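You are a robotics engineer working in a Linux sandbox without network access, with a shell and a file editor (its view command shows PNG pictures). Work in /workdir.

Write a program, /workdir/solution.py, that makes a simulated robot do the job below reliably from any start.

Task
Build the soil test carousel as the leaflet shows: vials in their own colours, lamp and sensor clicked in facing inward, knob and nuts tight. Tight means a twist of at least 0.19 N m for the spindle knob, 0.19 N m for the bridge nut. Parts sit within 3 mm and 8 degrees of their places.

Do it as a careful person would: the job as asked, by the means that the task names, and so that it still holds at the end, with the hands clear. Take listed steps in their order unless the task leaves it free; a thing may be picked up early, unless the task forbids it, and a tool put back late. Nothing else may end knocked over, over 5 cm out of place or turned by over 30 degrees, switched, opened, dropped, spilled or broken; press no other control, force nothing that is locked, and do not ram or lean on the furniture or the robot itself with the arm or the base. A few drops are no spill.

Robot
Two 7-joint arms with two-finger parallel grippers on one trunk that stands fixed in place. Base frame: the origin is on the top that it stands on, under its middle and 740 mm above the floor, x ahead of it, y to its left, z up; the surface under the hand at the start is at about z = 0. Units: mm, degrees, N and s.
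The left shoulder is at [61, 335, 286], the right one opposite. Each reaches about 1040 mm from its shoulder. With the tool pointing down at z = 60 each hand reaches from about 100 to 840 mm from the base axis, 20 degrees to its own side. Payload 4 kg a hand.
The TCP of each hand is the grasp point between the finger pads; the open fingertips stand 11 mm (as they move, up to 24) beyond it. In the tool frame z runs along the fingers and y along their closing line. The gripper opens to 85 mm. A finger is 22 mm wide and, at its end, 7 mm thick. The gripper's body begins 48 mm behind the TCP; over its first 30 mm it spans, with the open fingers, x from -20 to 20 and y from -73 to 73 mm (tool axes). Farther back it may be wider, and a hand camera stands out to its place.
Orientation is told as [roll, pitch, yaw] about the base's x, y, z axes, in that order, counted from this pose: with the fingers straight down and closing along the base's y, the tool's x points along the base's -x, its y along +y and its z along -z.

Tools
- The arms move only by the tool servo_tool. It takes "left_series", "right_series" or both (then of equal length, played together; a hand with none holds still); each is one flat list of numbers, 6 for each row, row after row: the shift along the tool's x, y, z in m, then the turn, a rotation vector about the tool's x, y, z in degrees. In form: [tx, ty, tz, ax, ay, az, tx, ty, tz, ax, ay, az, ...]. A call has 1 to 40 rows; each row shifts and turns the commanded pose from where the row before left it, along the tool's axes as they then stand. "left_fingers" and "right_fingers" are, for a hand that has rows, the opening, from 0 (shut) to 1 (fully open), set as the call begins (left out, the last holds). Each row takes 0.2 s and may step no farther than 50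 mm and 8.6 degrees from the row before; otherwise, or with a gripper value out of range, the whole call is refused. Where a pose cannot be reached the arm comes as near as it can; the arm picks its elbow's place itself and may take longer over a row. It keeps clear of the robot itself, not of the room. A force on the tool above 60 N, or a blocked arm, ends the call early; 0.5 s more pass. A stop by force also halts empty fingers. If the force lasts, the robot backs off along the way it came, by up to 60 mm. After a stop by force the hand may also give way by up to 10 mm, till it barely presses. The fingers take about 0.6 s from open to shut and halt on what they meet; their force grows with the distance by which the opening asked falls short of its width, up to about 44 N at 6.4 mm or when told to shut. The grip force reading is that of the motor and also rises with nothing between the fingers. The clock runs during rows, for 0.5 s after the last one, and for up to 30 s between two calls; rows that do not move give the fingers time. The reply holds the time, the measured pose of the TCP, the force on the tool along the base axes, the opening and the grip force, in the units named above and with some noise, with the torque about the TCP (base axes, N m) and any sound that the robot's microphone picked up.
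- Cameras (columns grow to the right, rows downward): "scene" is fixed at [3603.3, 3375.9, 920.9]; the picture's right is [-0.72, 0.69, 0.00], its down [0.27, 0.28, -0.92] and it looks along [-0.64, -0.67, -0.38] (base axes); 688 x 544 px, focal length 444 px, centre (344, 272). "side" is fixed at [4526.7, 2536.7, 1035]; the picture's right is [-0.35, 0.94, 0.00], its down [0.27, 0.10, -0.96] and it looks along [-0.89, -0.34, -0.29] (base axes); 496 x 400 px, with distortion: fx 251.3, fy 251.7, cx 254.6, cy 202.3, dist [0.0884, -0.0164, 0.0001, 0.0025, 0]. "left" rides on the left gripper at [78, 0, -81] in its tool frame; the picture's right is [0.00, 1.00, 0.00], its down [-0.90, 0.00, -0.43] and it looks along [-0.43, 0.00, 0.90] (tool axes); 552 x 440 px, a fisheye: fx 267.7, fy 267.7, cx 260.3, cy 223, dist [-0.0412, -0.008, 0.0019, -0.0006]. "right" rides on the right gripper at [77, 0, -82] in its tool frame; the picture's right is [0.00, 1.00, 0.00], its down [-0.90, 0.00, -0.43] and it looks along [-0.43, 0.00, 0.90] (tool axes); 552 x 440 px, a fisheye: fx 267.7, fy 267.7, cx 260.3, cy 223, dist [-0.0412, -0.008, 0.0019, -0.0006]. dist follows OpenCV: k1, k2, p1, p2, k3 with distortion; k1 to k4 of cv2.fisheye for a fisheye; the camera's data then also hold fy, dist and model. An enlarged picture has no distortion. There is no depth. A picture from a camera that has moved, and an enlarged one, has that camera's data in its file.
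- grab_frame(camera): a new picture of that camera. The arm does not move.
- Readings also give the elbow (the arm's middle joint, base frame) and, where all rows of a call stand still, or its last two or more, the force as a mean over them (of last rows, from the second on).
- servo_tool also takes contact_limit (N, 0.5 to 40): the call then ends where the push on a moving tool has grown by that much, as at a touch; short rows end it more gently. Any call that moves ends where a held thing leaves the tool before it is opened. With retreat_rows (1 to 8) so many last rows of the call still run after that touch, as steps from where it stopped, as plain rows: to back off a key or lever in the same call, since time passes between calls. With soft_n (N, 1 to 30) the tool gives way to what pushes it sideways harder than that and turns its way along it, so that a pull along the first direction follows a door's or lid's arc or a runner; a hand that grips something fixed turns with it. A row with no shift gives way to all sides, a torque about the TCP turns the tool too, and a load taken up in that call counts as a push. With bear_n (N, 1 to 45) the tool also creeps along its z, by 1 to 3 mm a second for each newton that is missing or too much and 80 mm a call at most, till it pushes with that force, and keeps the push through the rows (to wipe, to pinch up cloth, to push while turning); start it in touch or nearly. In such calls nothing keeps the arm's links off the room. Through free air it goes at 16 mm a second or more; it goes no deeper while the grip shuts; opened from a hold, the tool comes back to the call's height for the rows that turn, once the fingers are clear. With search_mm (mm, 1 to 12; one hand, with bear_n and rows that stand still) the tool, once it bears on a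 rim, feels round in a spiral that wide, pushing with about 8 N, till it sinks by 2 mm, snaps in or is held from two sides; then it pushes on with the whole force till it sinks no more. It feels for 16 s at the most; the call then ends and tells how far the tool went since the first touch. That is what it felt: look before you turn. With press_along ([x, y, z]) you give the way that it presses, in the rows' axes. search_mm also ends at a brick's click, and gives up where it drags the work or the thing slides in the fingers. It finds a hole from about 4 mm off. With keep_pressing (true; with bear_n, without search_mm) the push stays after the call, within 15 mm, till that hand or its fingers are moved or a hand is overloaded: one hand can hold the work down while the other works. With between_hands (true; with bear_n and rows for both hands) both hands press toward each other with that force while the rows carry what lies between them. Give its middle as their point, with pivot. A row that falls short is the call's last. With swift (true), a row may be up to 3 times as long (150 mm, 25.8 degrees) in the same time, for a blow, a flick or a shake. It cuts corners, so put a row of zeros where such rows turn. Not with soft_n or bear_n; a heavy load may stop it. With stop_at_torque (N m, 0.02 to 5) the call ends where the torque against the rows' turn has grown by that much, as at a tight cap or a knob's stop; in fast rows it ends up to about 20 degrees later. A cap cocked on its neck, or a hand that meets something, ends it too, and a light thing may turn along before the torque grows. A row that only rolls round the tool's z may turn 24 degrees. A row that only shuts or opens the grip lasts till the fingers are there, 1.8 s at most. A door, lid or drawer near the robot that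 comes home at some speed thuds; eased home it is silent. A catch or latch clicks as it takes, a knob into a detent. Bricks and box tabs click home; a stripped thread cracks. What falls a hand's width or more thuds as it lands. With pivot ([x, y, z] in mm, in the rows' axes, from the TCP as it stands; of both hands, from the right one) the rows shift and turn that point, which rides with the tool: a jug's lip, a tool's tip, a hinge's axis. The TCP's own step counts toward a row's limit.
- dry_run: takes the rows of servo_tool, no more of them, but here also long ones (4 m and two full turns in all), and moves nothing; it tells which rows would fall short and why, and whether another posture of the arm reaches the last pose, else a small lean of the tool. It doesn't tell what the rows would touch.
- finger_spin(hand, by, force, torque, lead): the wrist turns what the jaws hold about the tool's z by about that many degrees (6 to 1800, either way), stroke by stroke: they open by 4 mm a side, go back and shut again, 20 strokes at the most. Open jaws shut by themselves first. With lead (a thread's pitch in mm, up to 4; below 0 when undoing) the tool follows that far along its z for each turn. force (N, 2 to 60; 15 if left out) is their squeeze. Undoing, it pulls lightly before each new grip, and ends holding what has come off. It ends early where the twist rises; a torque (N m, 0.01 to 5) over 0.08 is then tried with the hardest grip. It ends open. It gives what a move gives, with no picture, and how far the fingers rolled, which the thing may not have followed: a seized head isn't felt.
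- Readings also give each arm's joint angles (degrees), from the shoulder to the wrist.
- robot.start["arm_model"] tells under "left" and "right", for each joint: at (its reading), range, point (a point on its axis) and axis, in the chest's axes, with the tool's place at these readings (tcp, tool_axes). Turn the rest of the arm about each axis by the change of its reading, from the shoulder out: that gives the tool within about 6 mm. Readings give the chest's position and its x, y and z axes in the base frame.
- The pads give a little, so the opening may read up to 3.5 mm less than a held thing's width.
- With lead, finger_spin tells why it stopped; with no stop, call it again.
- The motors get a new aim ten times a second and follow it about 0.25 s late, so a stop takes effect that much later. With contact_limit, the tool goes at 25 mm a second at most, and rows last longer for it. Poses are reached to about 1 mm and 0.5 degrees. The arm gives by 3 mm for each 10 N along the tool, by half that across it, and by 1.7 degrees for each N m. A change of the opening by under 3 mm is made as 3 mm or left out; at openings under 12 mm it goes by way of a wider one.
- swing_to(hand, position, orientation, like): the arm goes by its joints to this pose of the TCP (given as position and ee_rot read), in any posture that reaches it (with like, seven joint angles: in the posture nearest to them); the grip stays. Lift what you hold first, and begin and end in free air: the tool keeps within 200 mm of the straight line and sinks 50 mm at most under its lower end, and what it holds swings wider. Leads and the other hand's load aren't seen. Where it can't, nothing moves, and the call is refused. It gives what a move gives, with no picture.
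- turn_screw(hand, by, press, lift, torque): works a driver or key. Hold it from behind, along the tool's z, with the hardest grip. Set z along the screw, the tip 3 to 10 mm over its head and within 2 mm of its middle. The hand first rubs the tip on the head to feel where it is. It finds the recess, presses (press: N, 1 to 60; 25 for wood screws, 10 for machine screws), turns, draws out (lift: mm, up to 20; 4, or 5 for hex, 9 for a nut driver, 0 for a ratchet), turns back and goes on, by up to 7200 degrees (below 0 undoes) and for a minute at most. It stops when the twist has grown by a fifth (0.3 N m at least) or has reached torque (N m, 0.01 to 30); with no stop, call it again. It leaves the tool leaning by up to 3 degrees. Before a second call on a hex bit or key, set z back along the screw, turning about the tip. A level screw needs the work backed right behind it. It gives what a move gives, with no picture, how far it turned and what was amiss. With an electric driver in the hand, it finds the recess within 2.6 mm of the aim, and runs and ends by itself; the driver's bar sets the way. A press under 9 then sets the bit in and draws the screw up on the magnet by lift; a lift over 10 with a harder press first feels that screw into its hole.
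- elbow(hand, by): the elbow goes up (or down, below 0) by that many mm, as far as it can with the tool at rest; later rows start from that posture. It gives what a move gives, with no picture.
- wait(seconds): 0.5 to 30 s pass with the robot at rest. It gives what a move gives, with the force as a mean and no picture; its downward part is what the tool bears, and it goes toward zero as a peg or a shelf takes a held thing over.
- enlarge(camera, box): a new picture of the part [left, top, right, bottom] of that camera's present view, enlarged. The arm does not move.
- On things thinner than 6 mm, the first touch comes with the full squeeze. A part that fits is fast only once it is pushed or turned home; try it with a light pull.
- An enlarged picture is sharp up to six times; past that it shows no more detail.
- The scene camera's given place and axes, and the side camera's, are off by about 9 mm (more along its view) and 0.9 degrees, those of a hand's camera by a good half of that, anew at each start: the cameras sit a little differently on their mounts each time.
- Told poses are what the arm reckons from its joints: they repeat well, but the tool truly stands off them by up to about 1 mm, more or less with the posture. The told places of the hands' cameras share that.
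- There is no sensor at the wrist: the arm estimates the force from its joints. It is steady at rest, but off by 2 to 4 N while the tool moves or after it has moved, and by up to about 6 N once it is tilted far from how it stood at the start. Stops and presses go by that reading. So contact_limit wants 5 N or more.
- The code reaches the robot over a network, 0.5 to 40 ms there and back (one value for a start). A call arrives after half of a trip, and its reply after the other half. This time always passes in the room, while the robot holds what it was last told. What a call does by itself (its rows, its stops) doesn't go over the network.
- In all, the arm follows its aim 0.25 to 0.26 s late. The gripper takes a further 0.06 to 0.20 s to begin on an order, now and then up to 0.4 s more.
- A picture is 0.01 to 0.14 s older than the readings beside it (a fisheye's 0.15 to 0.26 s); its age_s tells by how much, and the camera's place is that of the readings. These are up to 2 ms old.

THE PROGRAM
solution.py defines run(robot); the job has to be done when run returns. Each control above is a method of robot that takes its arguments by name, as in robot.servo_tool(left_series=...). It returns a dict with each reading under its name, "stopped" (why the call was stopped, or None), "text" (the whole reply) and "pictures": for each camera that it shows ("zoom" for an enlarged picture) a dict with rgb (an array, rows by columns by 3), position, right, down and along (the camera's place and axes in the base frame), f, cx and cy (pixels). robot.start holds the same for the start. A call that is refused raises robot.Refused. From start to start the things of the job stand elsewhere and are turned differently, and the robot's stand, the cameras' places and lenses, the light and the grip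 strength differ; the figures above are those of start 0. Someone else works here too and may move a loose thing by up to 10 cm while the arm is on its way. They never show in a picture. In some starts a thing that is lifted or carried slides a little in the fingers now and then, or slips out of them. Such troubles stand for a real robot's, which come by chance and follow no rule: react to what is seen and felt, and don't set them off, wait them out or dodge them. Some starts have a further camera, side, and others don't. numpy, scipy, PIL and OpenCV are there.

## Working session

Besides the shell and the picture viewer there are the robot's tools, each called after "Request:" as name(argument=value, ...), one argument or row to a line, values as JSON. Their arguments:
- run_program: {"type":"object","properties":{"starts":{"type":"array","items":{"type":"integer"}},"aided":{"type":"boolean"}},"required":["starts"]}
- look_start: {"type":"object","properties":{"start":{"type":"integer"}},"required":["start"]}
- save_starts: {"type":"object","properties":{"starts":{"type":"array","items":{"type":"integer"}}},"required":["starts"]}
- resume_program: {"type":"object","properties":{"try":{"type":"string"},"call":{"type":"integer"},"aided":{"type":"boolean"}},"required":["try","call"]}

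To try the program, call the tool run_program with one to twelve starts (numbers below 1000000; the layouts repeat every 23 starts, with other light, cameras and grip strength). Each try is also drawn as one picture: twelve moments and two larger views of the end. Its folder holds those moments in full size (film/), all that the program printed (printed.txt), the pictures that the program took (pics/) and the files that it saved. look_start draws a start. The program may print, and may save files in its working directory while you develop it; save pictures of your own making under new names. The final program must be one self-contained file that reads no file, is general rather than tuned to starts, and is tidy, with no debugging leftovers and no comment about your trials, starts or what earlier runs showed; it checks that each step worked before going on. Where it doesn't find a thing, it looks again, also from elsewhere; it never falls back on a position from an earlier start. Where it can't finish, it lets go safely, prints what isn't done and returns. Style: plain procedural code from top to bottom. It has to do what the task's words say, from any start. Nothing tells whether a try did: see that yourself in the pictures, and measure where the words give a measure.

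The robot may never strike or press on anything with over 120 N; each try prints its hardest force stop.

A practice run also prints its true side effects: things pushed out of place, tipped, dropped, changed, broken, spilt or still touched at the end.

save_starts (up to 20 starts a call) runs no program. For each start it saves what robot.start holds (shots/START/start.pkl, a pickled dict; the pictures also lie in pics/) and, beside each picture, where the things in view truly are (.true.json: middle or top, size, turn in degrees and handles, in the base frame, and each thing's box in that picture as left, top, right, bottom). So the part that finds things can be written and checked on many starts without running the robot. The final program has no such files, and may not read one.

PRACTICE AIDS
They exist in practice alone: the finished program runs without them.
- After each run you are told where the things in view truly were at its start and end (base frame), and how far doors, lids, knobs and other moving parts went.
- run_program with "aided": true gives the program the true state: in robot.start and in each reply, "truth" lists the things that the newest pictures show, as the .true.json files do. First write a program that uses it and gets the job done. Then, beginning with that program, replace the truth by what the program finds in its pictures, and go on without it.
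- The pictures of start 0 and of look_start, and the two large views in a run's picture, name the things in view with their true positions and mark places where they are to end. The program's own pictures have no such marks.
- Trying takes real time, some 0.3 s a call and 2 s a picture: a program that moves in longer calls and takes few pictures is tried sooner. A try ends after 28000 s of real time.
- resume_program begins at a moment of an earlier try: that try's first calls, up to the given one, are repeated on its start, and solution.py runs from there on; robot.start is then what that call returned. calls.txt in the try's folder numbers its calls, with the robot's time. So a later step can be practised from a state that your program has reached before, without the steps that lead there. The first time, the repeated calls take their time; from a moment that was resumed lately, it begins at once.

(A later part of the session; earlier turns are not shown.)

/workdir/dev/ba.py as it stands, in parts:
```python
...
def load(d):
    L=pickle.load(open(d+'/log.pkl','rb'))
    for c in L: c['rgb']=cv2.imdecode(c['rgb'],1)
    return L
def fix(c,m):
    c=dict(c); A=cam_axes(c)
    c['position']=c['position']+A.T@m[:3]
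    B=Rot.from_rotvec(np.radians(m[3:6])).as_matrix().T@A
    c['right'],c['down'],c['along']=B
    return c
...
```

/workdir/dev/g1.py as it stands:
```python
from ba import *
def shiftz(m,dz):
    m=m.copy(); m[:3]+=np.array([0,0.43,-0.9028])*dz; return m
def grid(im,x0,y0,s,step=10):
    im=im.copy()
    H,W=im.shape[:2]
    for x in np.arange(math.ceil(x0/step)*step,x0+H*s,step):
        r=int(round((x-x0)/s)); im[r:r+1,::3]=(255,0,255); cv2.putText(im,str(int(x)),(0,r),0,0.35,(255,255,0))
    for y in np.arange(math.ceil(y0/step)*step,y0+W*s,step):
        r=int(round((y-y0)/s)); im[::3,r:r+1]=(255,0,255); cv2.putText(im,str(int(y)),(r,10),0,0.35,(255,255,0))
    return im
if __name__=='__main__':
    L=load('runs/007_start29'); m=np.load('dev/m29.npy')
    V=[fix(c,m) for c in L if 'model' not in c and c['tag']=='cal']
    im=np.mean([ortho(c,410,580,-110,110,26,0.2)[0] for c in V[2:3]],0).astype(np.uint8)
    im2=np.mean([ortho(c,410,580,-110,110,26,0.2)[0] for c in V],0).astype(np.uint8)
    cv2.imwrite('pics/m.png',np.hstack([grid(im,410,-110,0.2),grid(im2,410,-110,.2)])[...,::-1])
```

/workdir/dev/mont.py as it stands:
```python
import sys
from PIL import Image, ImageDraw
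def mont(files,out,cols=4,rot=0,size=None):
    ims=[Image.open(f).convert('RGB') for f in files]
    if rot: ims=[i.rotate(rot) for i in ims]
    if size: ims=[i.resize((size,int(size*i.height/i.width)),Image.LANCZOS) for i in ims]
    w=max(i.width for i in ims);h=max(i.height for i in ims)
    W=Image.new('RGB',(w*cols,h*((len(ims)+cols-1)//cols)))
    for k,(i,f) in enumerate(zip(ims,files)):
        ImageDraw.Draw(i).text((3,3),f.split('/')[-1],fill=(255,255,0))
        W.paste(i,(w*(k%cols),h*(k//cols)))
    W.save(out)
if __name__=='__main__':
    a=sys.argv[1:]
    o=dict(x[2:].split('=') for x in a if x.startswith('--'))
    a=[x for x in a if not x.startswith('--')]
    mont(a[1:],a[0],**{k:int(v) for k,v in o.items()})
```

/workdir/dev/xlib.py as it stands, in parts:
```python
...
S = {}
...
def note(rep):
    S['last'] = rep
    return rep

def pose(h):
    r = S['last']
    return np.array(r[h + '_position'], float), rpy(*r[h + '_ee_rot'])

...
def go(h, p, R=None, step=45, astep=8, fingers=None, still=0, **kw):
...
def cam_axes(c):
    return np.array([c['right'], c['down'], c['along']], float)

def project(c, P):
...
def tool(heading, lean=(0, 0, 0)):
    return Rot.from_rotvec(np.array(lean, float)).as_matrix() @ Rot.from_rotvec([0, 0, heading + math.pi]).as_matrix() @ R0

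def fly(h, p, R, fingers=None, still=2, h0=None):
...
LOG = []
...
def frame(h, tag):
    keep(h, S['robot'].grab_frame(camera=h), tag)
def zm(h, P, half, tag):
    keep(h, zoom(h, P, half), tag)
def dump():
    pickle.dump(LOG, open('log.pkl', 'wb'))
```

View /workdir/pics/m.png

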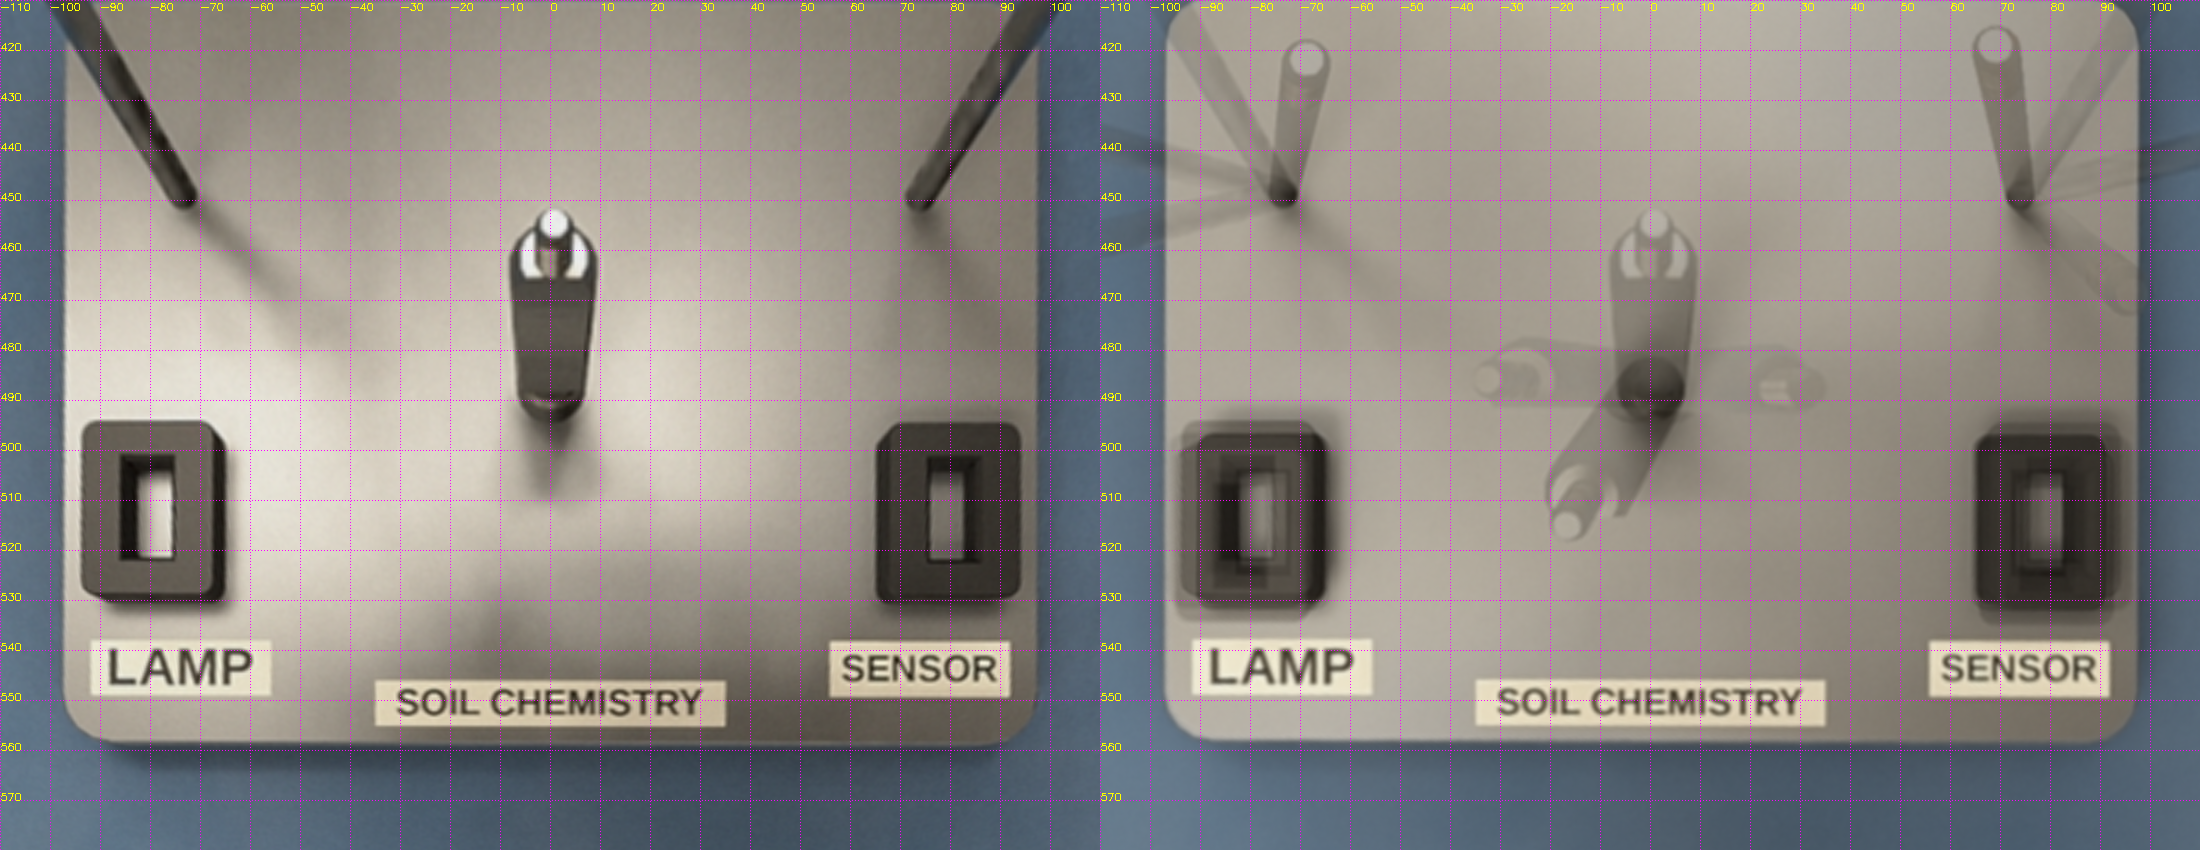

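```bash
cd /workdir && cat > dev/g2.py <<'E'
from g1 import *
import json,glob
def pic(f):
    c=json.load(open(f[:-4]+'.json'))
    for k in ('position','right','down','along'): c[k]=np.array(c[k])
    c['rgb']=cv2.imread(f)[...,::-1].copy()
    return c
m6=shiftz(np.load('dev/m6.npy'),-3.6)
if __name__=='__main__':
    print(m6)
    a=fix(pic('runs/006_start6/pics/006_right.png'),m6)
    b=fix(pic('runs/005_start6/pics/006_right.png'),m6)
    c=fix(pic('shots/6/pics/000_right.png'),m6)
    d=pic('shots/4/pics/000_left.png')
    ims=[cv2.resize(v['rgb'],None,fx=2,fy=2,interpolation=cv2.INTER_CUBIC) for v in (a,b,pic('shots/7/pics/000_left.png'),pic('shots/0/pics/000_right.png'))]
    cv2.imwrite('pics/m.png',np.vstack([np.hstack(ims[:2]),np.hstack(ims[2:])])[...,::-1])
E
python3 dev/g2.py
```

```text
[ 2.55407276 -5.7365224  14.204759    0.38022328 -0.14316332  0.44523687]
```

View /workdir/pics/m.png

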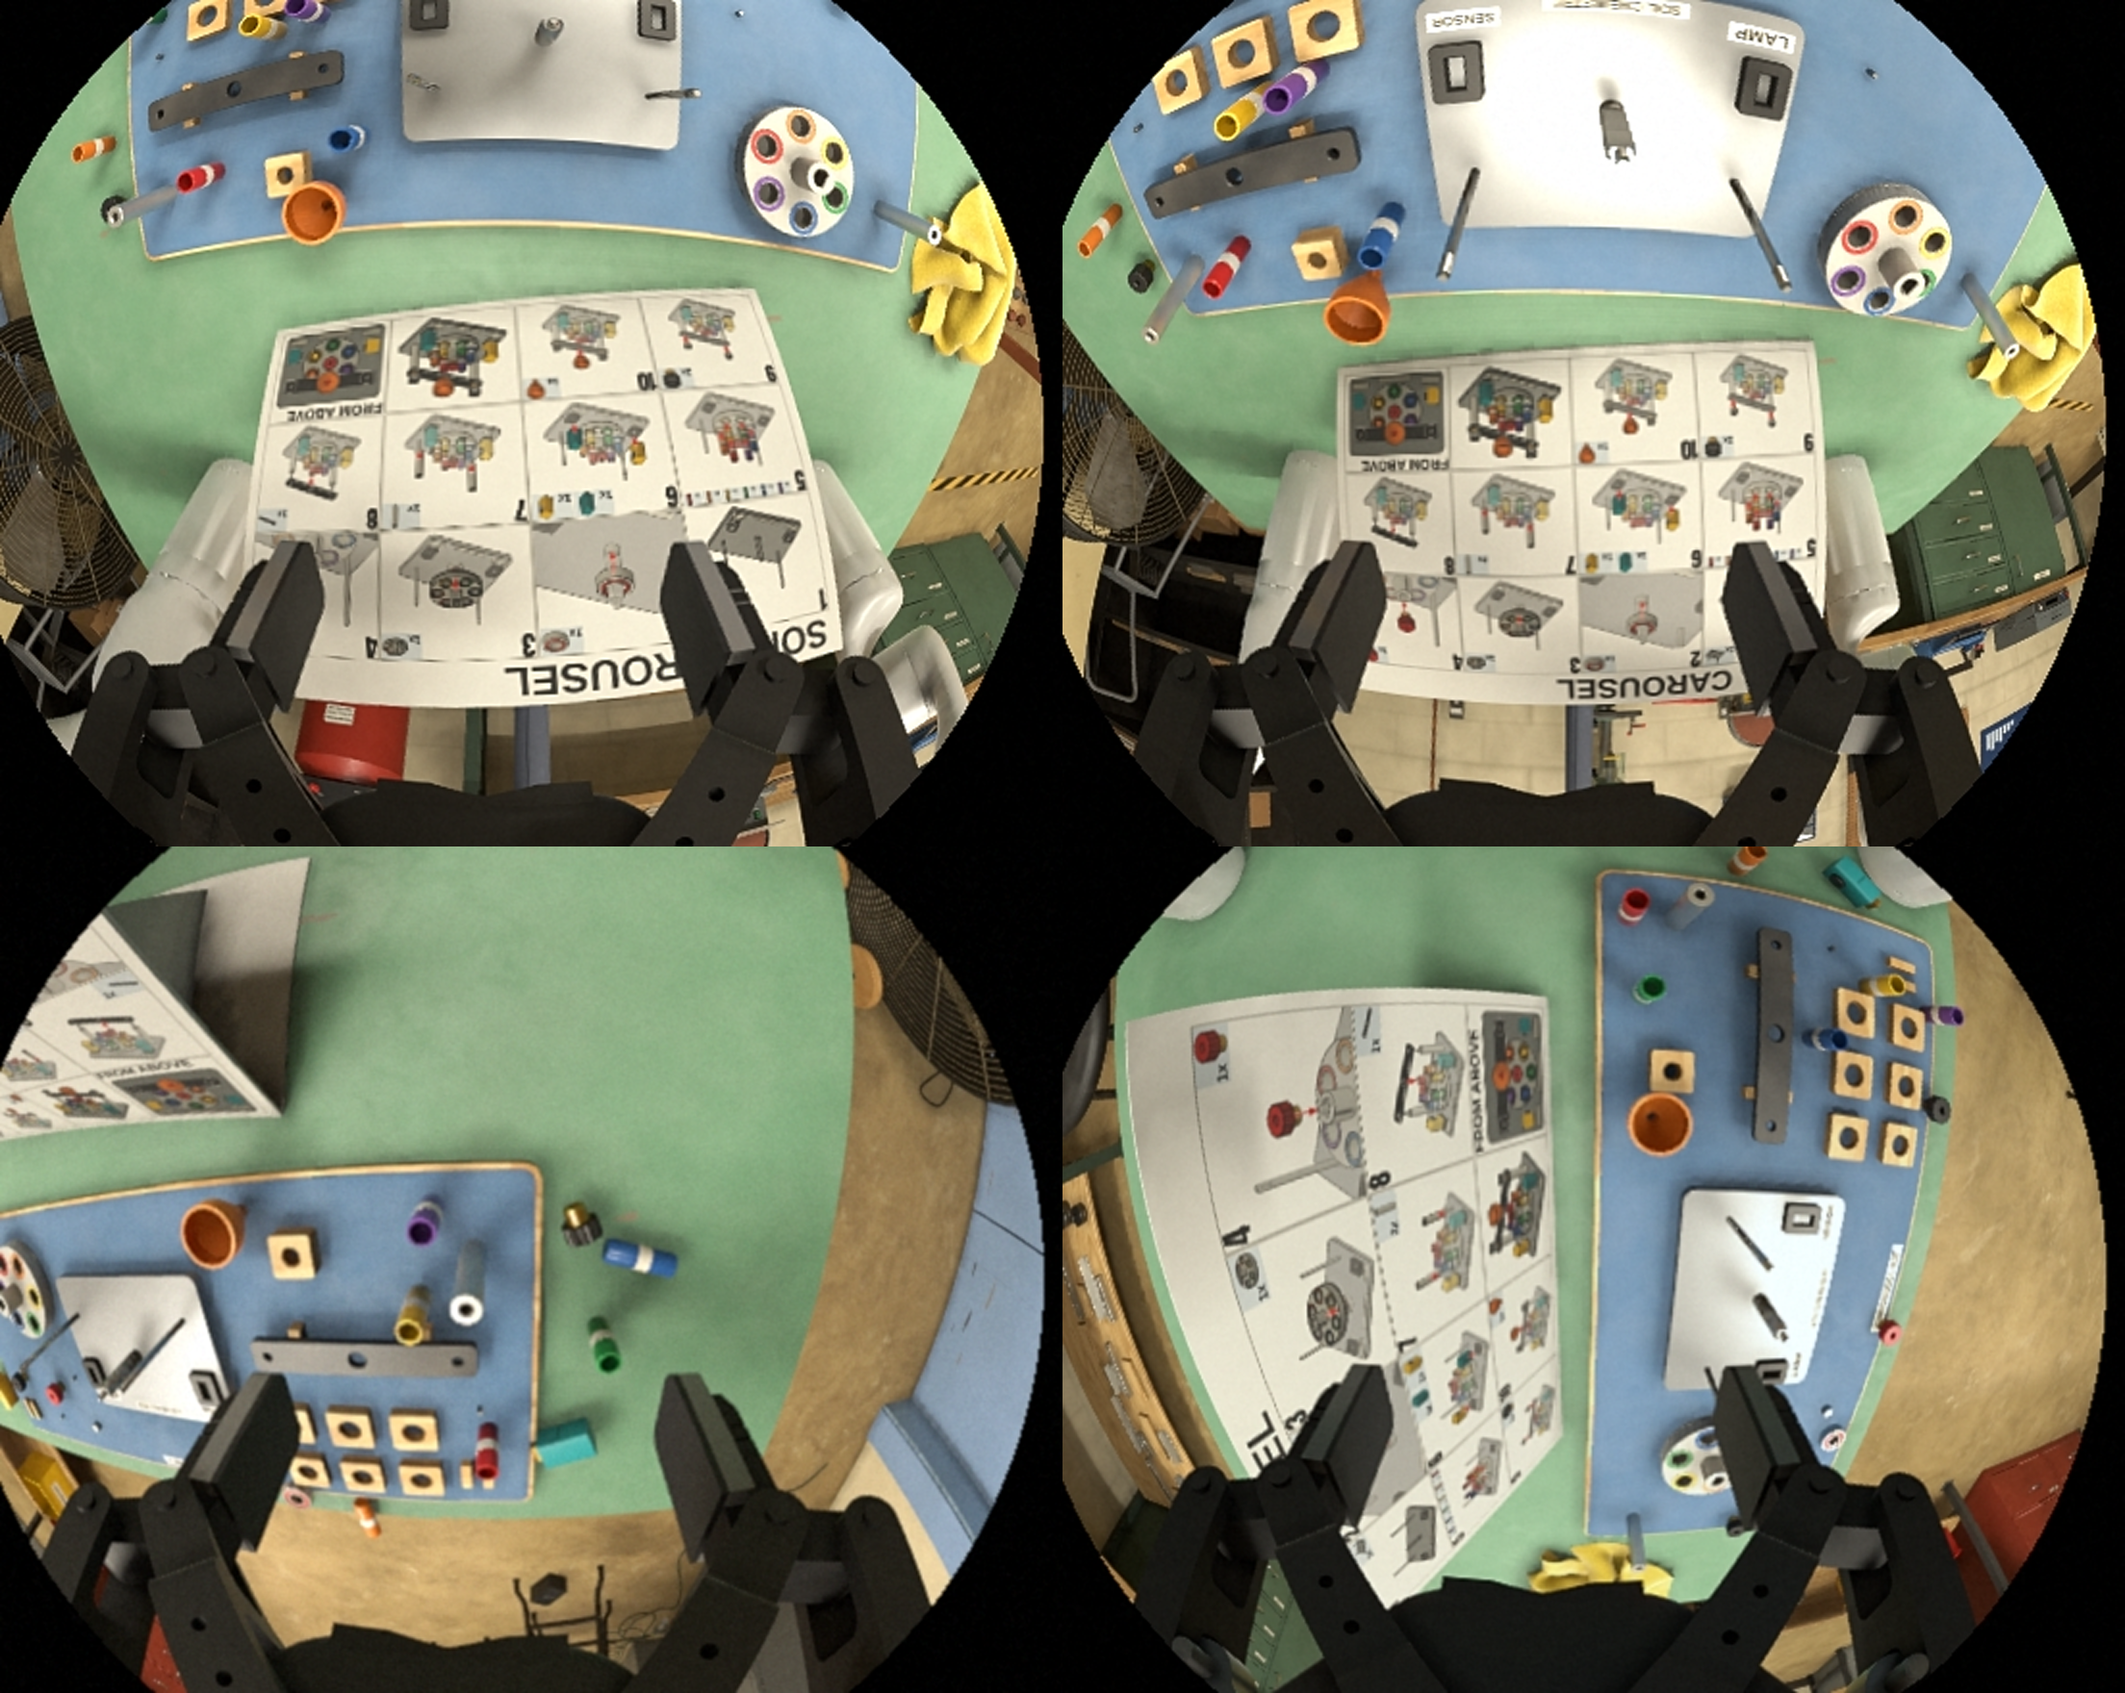

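```bash
cd /workdir && cat >> dev/g2.py <<'E'
def ray(c,u):
    x,y=(u[0]-c['cx'])/c['f'],(u[1]-c['cy'])/c['f']
    if c.get('model')=='fisheye':
        r=math.hypot(x,y);t=r;k=c['dist']
        for _ in range(20): t=r/(1+k[0]*t**2+k[1]*t**4+k[2]*t**6+k[3]*t**8)
        v=np.array([x/r*math.sin(t),y/r*math.sin(t),math.cos(t)])
    else: v=np.array([x,y,1])
    v=v@cam_axes(c)
    return v/np.linalg.norm(v)
def atz(c,u,z):
    d=ray(c,u); return c['position']+d*(z-c['position'][2])/d[2]
def tri(obs):
    A=np.zeros((3,3));b=np.zeros(3)
    for c,u in obs:
        d=ray(c,u);M=np.eye(3)-np.outer(d,d);A+=M;b+=M@c['position']
    return np.linalg.solve(A,b)
def board(s):
    T=[]
    for f in glob.glob(f'/workdir/shots/{s%23}/pics/*.true.json'): T+=json.load(open(f))['things']
    b=[t for t in T if t['name']=='funnel bridge'][0]
    th=math.radians(b['yaw']-90)
    R=Rot.from_rotvec([0,0,th]).as_matrix()
    o=np.array(b['centre'][:2]+[0])-R@[75,228,0]
    return o,R
def bortho(c,o,R,x0,x1,y0,y1,z,s):
    X,Y=np.meshgrid(np.arange(x0,x1,s),np.arange(y0,y1,s),indexing='ij')
    P=np.stack([X,Y,0*X+z],-1)@R.T+o
    u=project(c,P).astype(np.float32)
    return cv2.remap(c['rgb'],u[...,0],u[...,1],cv2.INTER_CUBIC)
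E
cat > dev/g3.py <<'E'
from g2 import *
a=fix(pic('runs/006_start6/pics/006_right.png'),m6)
b=fix(pic('runs/005_start6/pics/006_right.png'),m6)
k=0.9764*2
f=lambda x,y:np.array([x,y])/k
for ua,ub in (((281,335),(280,374)),((766,293),(765,346)),((537,655),(1621-1078,672)),((515,690),(1580-1078,702)),((388,665),(1490-1078,672))):
    print(tri([(a,f(*ua)),(b,f(*ub))]).round(1))
ims=[]
for s in range(23):
    o,R=board(s)
    im=[bortho(pic(f'shots/{s}/pics/000_{h}.png'),o,R,-350,380,-600,600,0,3) for h in('right','left')]
    w=np.hstack([im[0][:,:200],im[1][:,200:]]) if R[0,0]>0.5 else im[0]
    w=grid(w,-350,-600,3,100);cv2.putText(w,str(s),(30,30),0,0.8,(255,255,255),2)
    ims.append(w)
ims+= [ims[0]*0]*2
cv2.imwrite('pics/m.png',np.vstack([np.hstack(ims[i*5:i*5+5]) for i in range(5)])[...,::-1])
E
python3 dev/g3.py
```

```text
[254.6 220.9   1.8]
[ 293.8 -188.1    2.6]
[141.5   2.5 219.8]
[141.5  25.7 244.9]
[121.3 104.8 219.2]
```

View /workdir/pics/m.png

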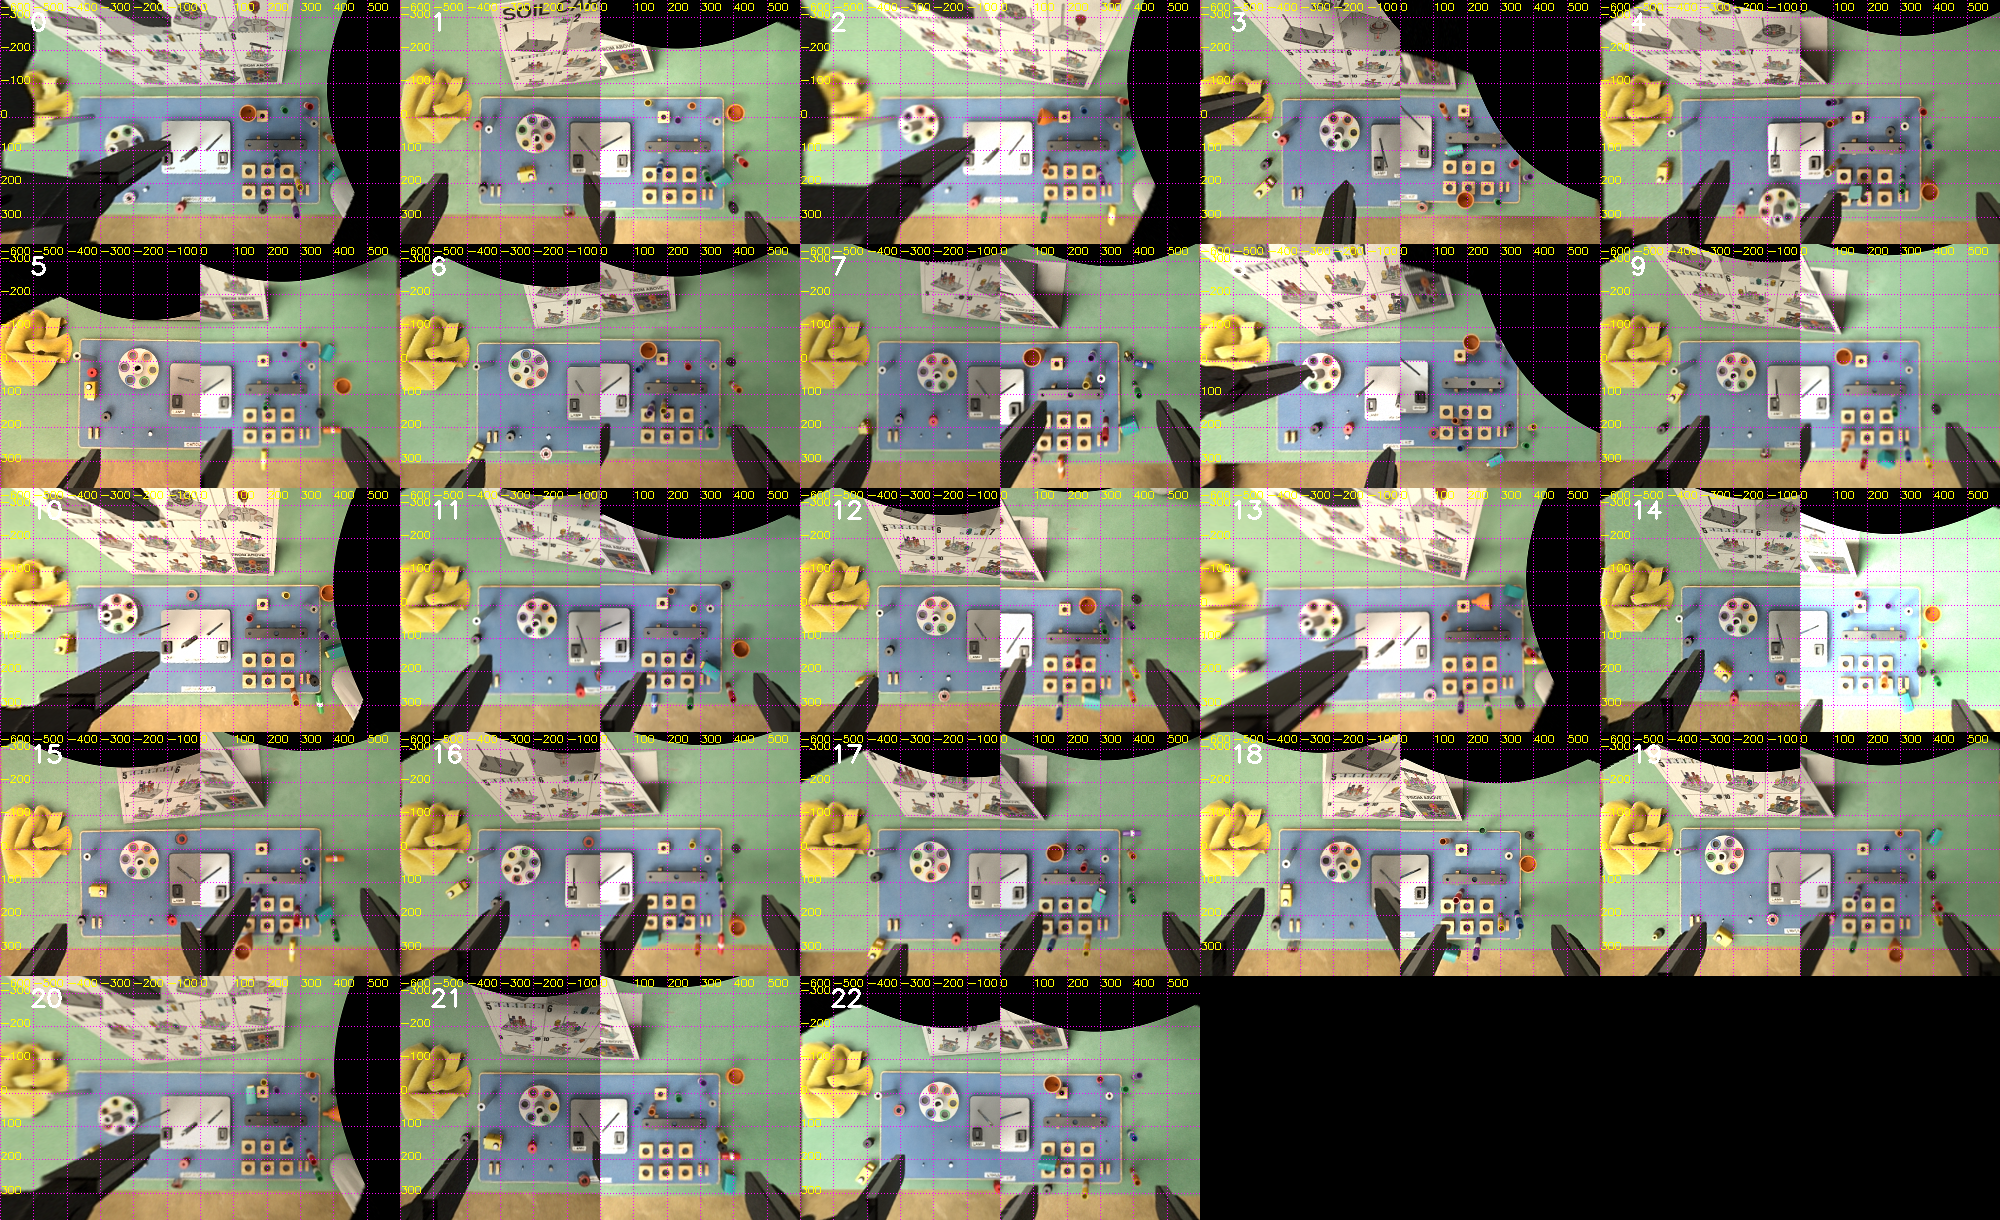

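```bash
cd /workdir && cat > dev/x5.py <<'E'

def peek(h, P, heading, lean, d, half, tag, full=False):
    r = math.radians
    # the tool leans toward the camera's side by lean
    R = tool(r(heading), r(lean) * np.array([-math.sin(r(heading)), math.cos(r(heading)), 0]))
    p = np.array(P) - d * R[:, 2] - 20 * R[:, 0]
    p0, Ra = pose(h)
    if np.linalg.norm(p - p0) > 60:
        fly(h, [p0[0], p0[1], max(p0[2], 200)], Ra, still=0)
        fly(h, [p[0], p[1], max(p[2], 200)], R, still=0)
    fly(h, p, R)
    if np.linalg.norm(pose(h)[0] - p) > 3: LOG.append(None); LOG.pop()
    zm(h, P, half, tag)
    if full: frame(h, tag)

def run(robot):
    S['robot'] = robot
    note(robot.start)
    r = math.radians
    fly('right', [500, -330, 330], tool(r(100)))
    fly('right', [500, -200, 330], tool(r(-90), [r(65), 0, 0]))
    for hd in (-90, 0):
        fly('left', [500, 40, 290], tool(r(hd)))
        LOG.append(dict(tag='leftpose', pose=pose('left'), rgb=cv2.imencode('.png', np.zeros((2, 2, 3), np.uint8))[1]))
        for w in ((85, 25) if hd == -90 else (25,)):
            go('left', [500, 40, 290], fingers=w, still=4)
            zm('right', [500, 40, 330], 100, 'gripper')
        zm('right', [500, 40, 400], 170, 'gripper')
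    fly('left', [400, 520, 330], tool(1.5), fingers=85)
    h = 'right'
    fly(h, [500, -300, 250], tool(r(-90)))
    for tag, P, half, views in (
        ('carousel', [413, -206, 35], 70, [(0, 0), (-90, 35)]),
        ('spacer', [400, -315, 52], 55, [(0, 30)]),
        ('nut', [601, -255, 23], 25, [(-90, 45), (0, 0)]),
        ('lamp', [649, -351, 26], 40, [(0, -10), (-90, 30), (100, 30), (-160, 35)]),
        ('rails', [615, -305, 20], 60, [(-90, 0), (90, 35)]),
        ('bearing', [654, -157, 17], 25, [(-90, 0), (-90, 40)]),
        ('pins', [580, -190, 17], 80, [(-90, 0), (-150, 35)]),
        ('funnel', [367, 158, 37], 45, [(-30, 10), (-60, 35)]),
        ('vial', [417, 133, 37], 35, [(-60, 35)]),
        ('bridge', [475, 228, 29], 100, [(0, -12), (-80, 25)]),
        ('racks', [590, 215, 25], 110, [(-120, 35), (-60, 25)]),
        ):
        for hd, lean in views:
            peek(h, P, hd, lean, 130 if half > 50 else 110, half, tag, half > 50)
    dump()
E
cat dev/xlib.py dev/x5.py > solution.py
```

```text
(no output)
```

Request:
run_program(
  starts=[29],
)

```text
start 29: the program ran to its end; ended at 152 s after 103 calls; force stops 0; side effects: none; picture: runs/008_start29/film.png
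truly, at the start (base frame, mm): spindle bearing middle [654.0, -157.0, 17.0], turned 4.0 degrees; vial carousel middle [413.0, -206.0, 35.0], turned -21.0 degrees; red vial middle [409.0, 260.0, 37.0], turned 157.0 degrees; orange vial middle [470.0, 394.0, 26.0], turned -177.0 degrees; yellow vial middle [520.0, 198.0, 37.0], turned 92.0 degrees; green vial middle [580.0, 318.0, 37.0], turned -115.0 degrees; blue vial middle [417.0, 133.0, 37.0], turned 94.0 degrees; purple vial middle [526.0, 163.0, 37.0], turned -149.0 degrees; long spacer middle [400.0, -315.0, 52.0], turned 90.0 degrees; long spacer middle [400.0, 315.0, 52.0], turned 90.0 degrees; funnel bridge middle [475.0, 228.0, 29.0], turned 90.0 degrees; feed funnel middle [367.0, 158.0, 37.0], turned -178.0 degrees; spindle knob middle [625.0, 6.0, 23.0], turned -46.0 degrees; test lamp middle [649.0, -351.0, 26.0], turned -64.0 degrees; colour sensor middle [616.0, 396.0, 16.0], turned 136.0 degrees; bridge nut middle [601.0, -255.0, 23.0], turned -33.0 degrees
truly, at the end (base frame, mm): spindle bearing middle [654.0, -157.0, 17.0], turned 4.0 degrees; vial carousel middle [413.0, -206.0, 35.0], turned -21.0 degrees; red vial middle [409.0, 260.0, 37.0], turned 157.0 degrees; orange vial middle [470.0, 394.0, 26.0], turned -177.0 degrees; yellow vial middle [520.0, 198.0, 37.0], turned 92.0 degrees; green vial middle [580.0, 318.0, 37.0], turned -115.0 degrees; blue vial middle [417.0, 133.0, 37.0], turned 94.0 degrees; purple vial middle [526.0, 163.0, 37.0], turned -149.0 degrees; long spacer middle [400.0, -315.0, 52.0], turned 90.0 degrees; long spacer middle [400.0, 315.0, 52.0], turned 90.0 degrees; funnel bridge middle [475.0, 228.0, 29.0], turned 90.0 degrees; feed funnel middle [367.0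, 158.0, 37.0], turned -178.0 degrees; spindle knob middle [625.0, 6.0, 23.0], turned -46.0 degrees; test lamp middle [649.0, -351.0, 26.0], turned -64.0 degrees; colour sensor middle [616.0, 396.0, 16.0], turned 136.0 degrees; bridge nut middle [601.0, -255.0, 23.0], turned -33.0 degrees
```

```bash
cd /workdir; f=($(ls runs/008_start29/pics/*zoom.png)); echo ${#f[@]}; python3 dev/mont.py pics/m.png ${f[@]:0:12} --rot=180;  python3 dev/mont.py pics/m2.png ${f[@]:12:16} --rot=180
```

```text
27
```

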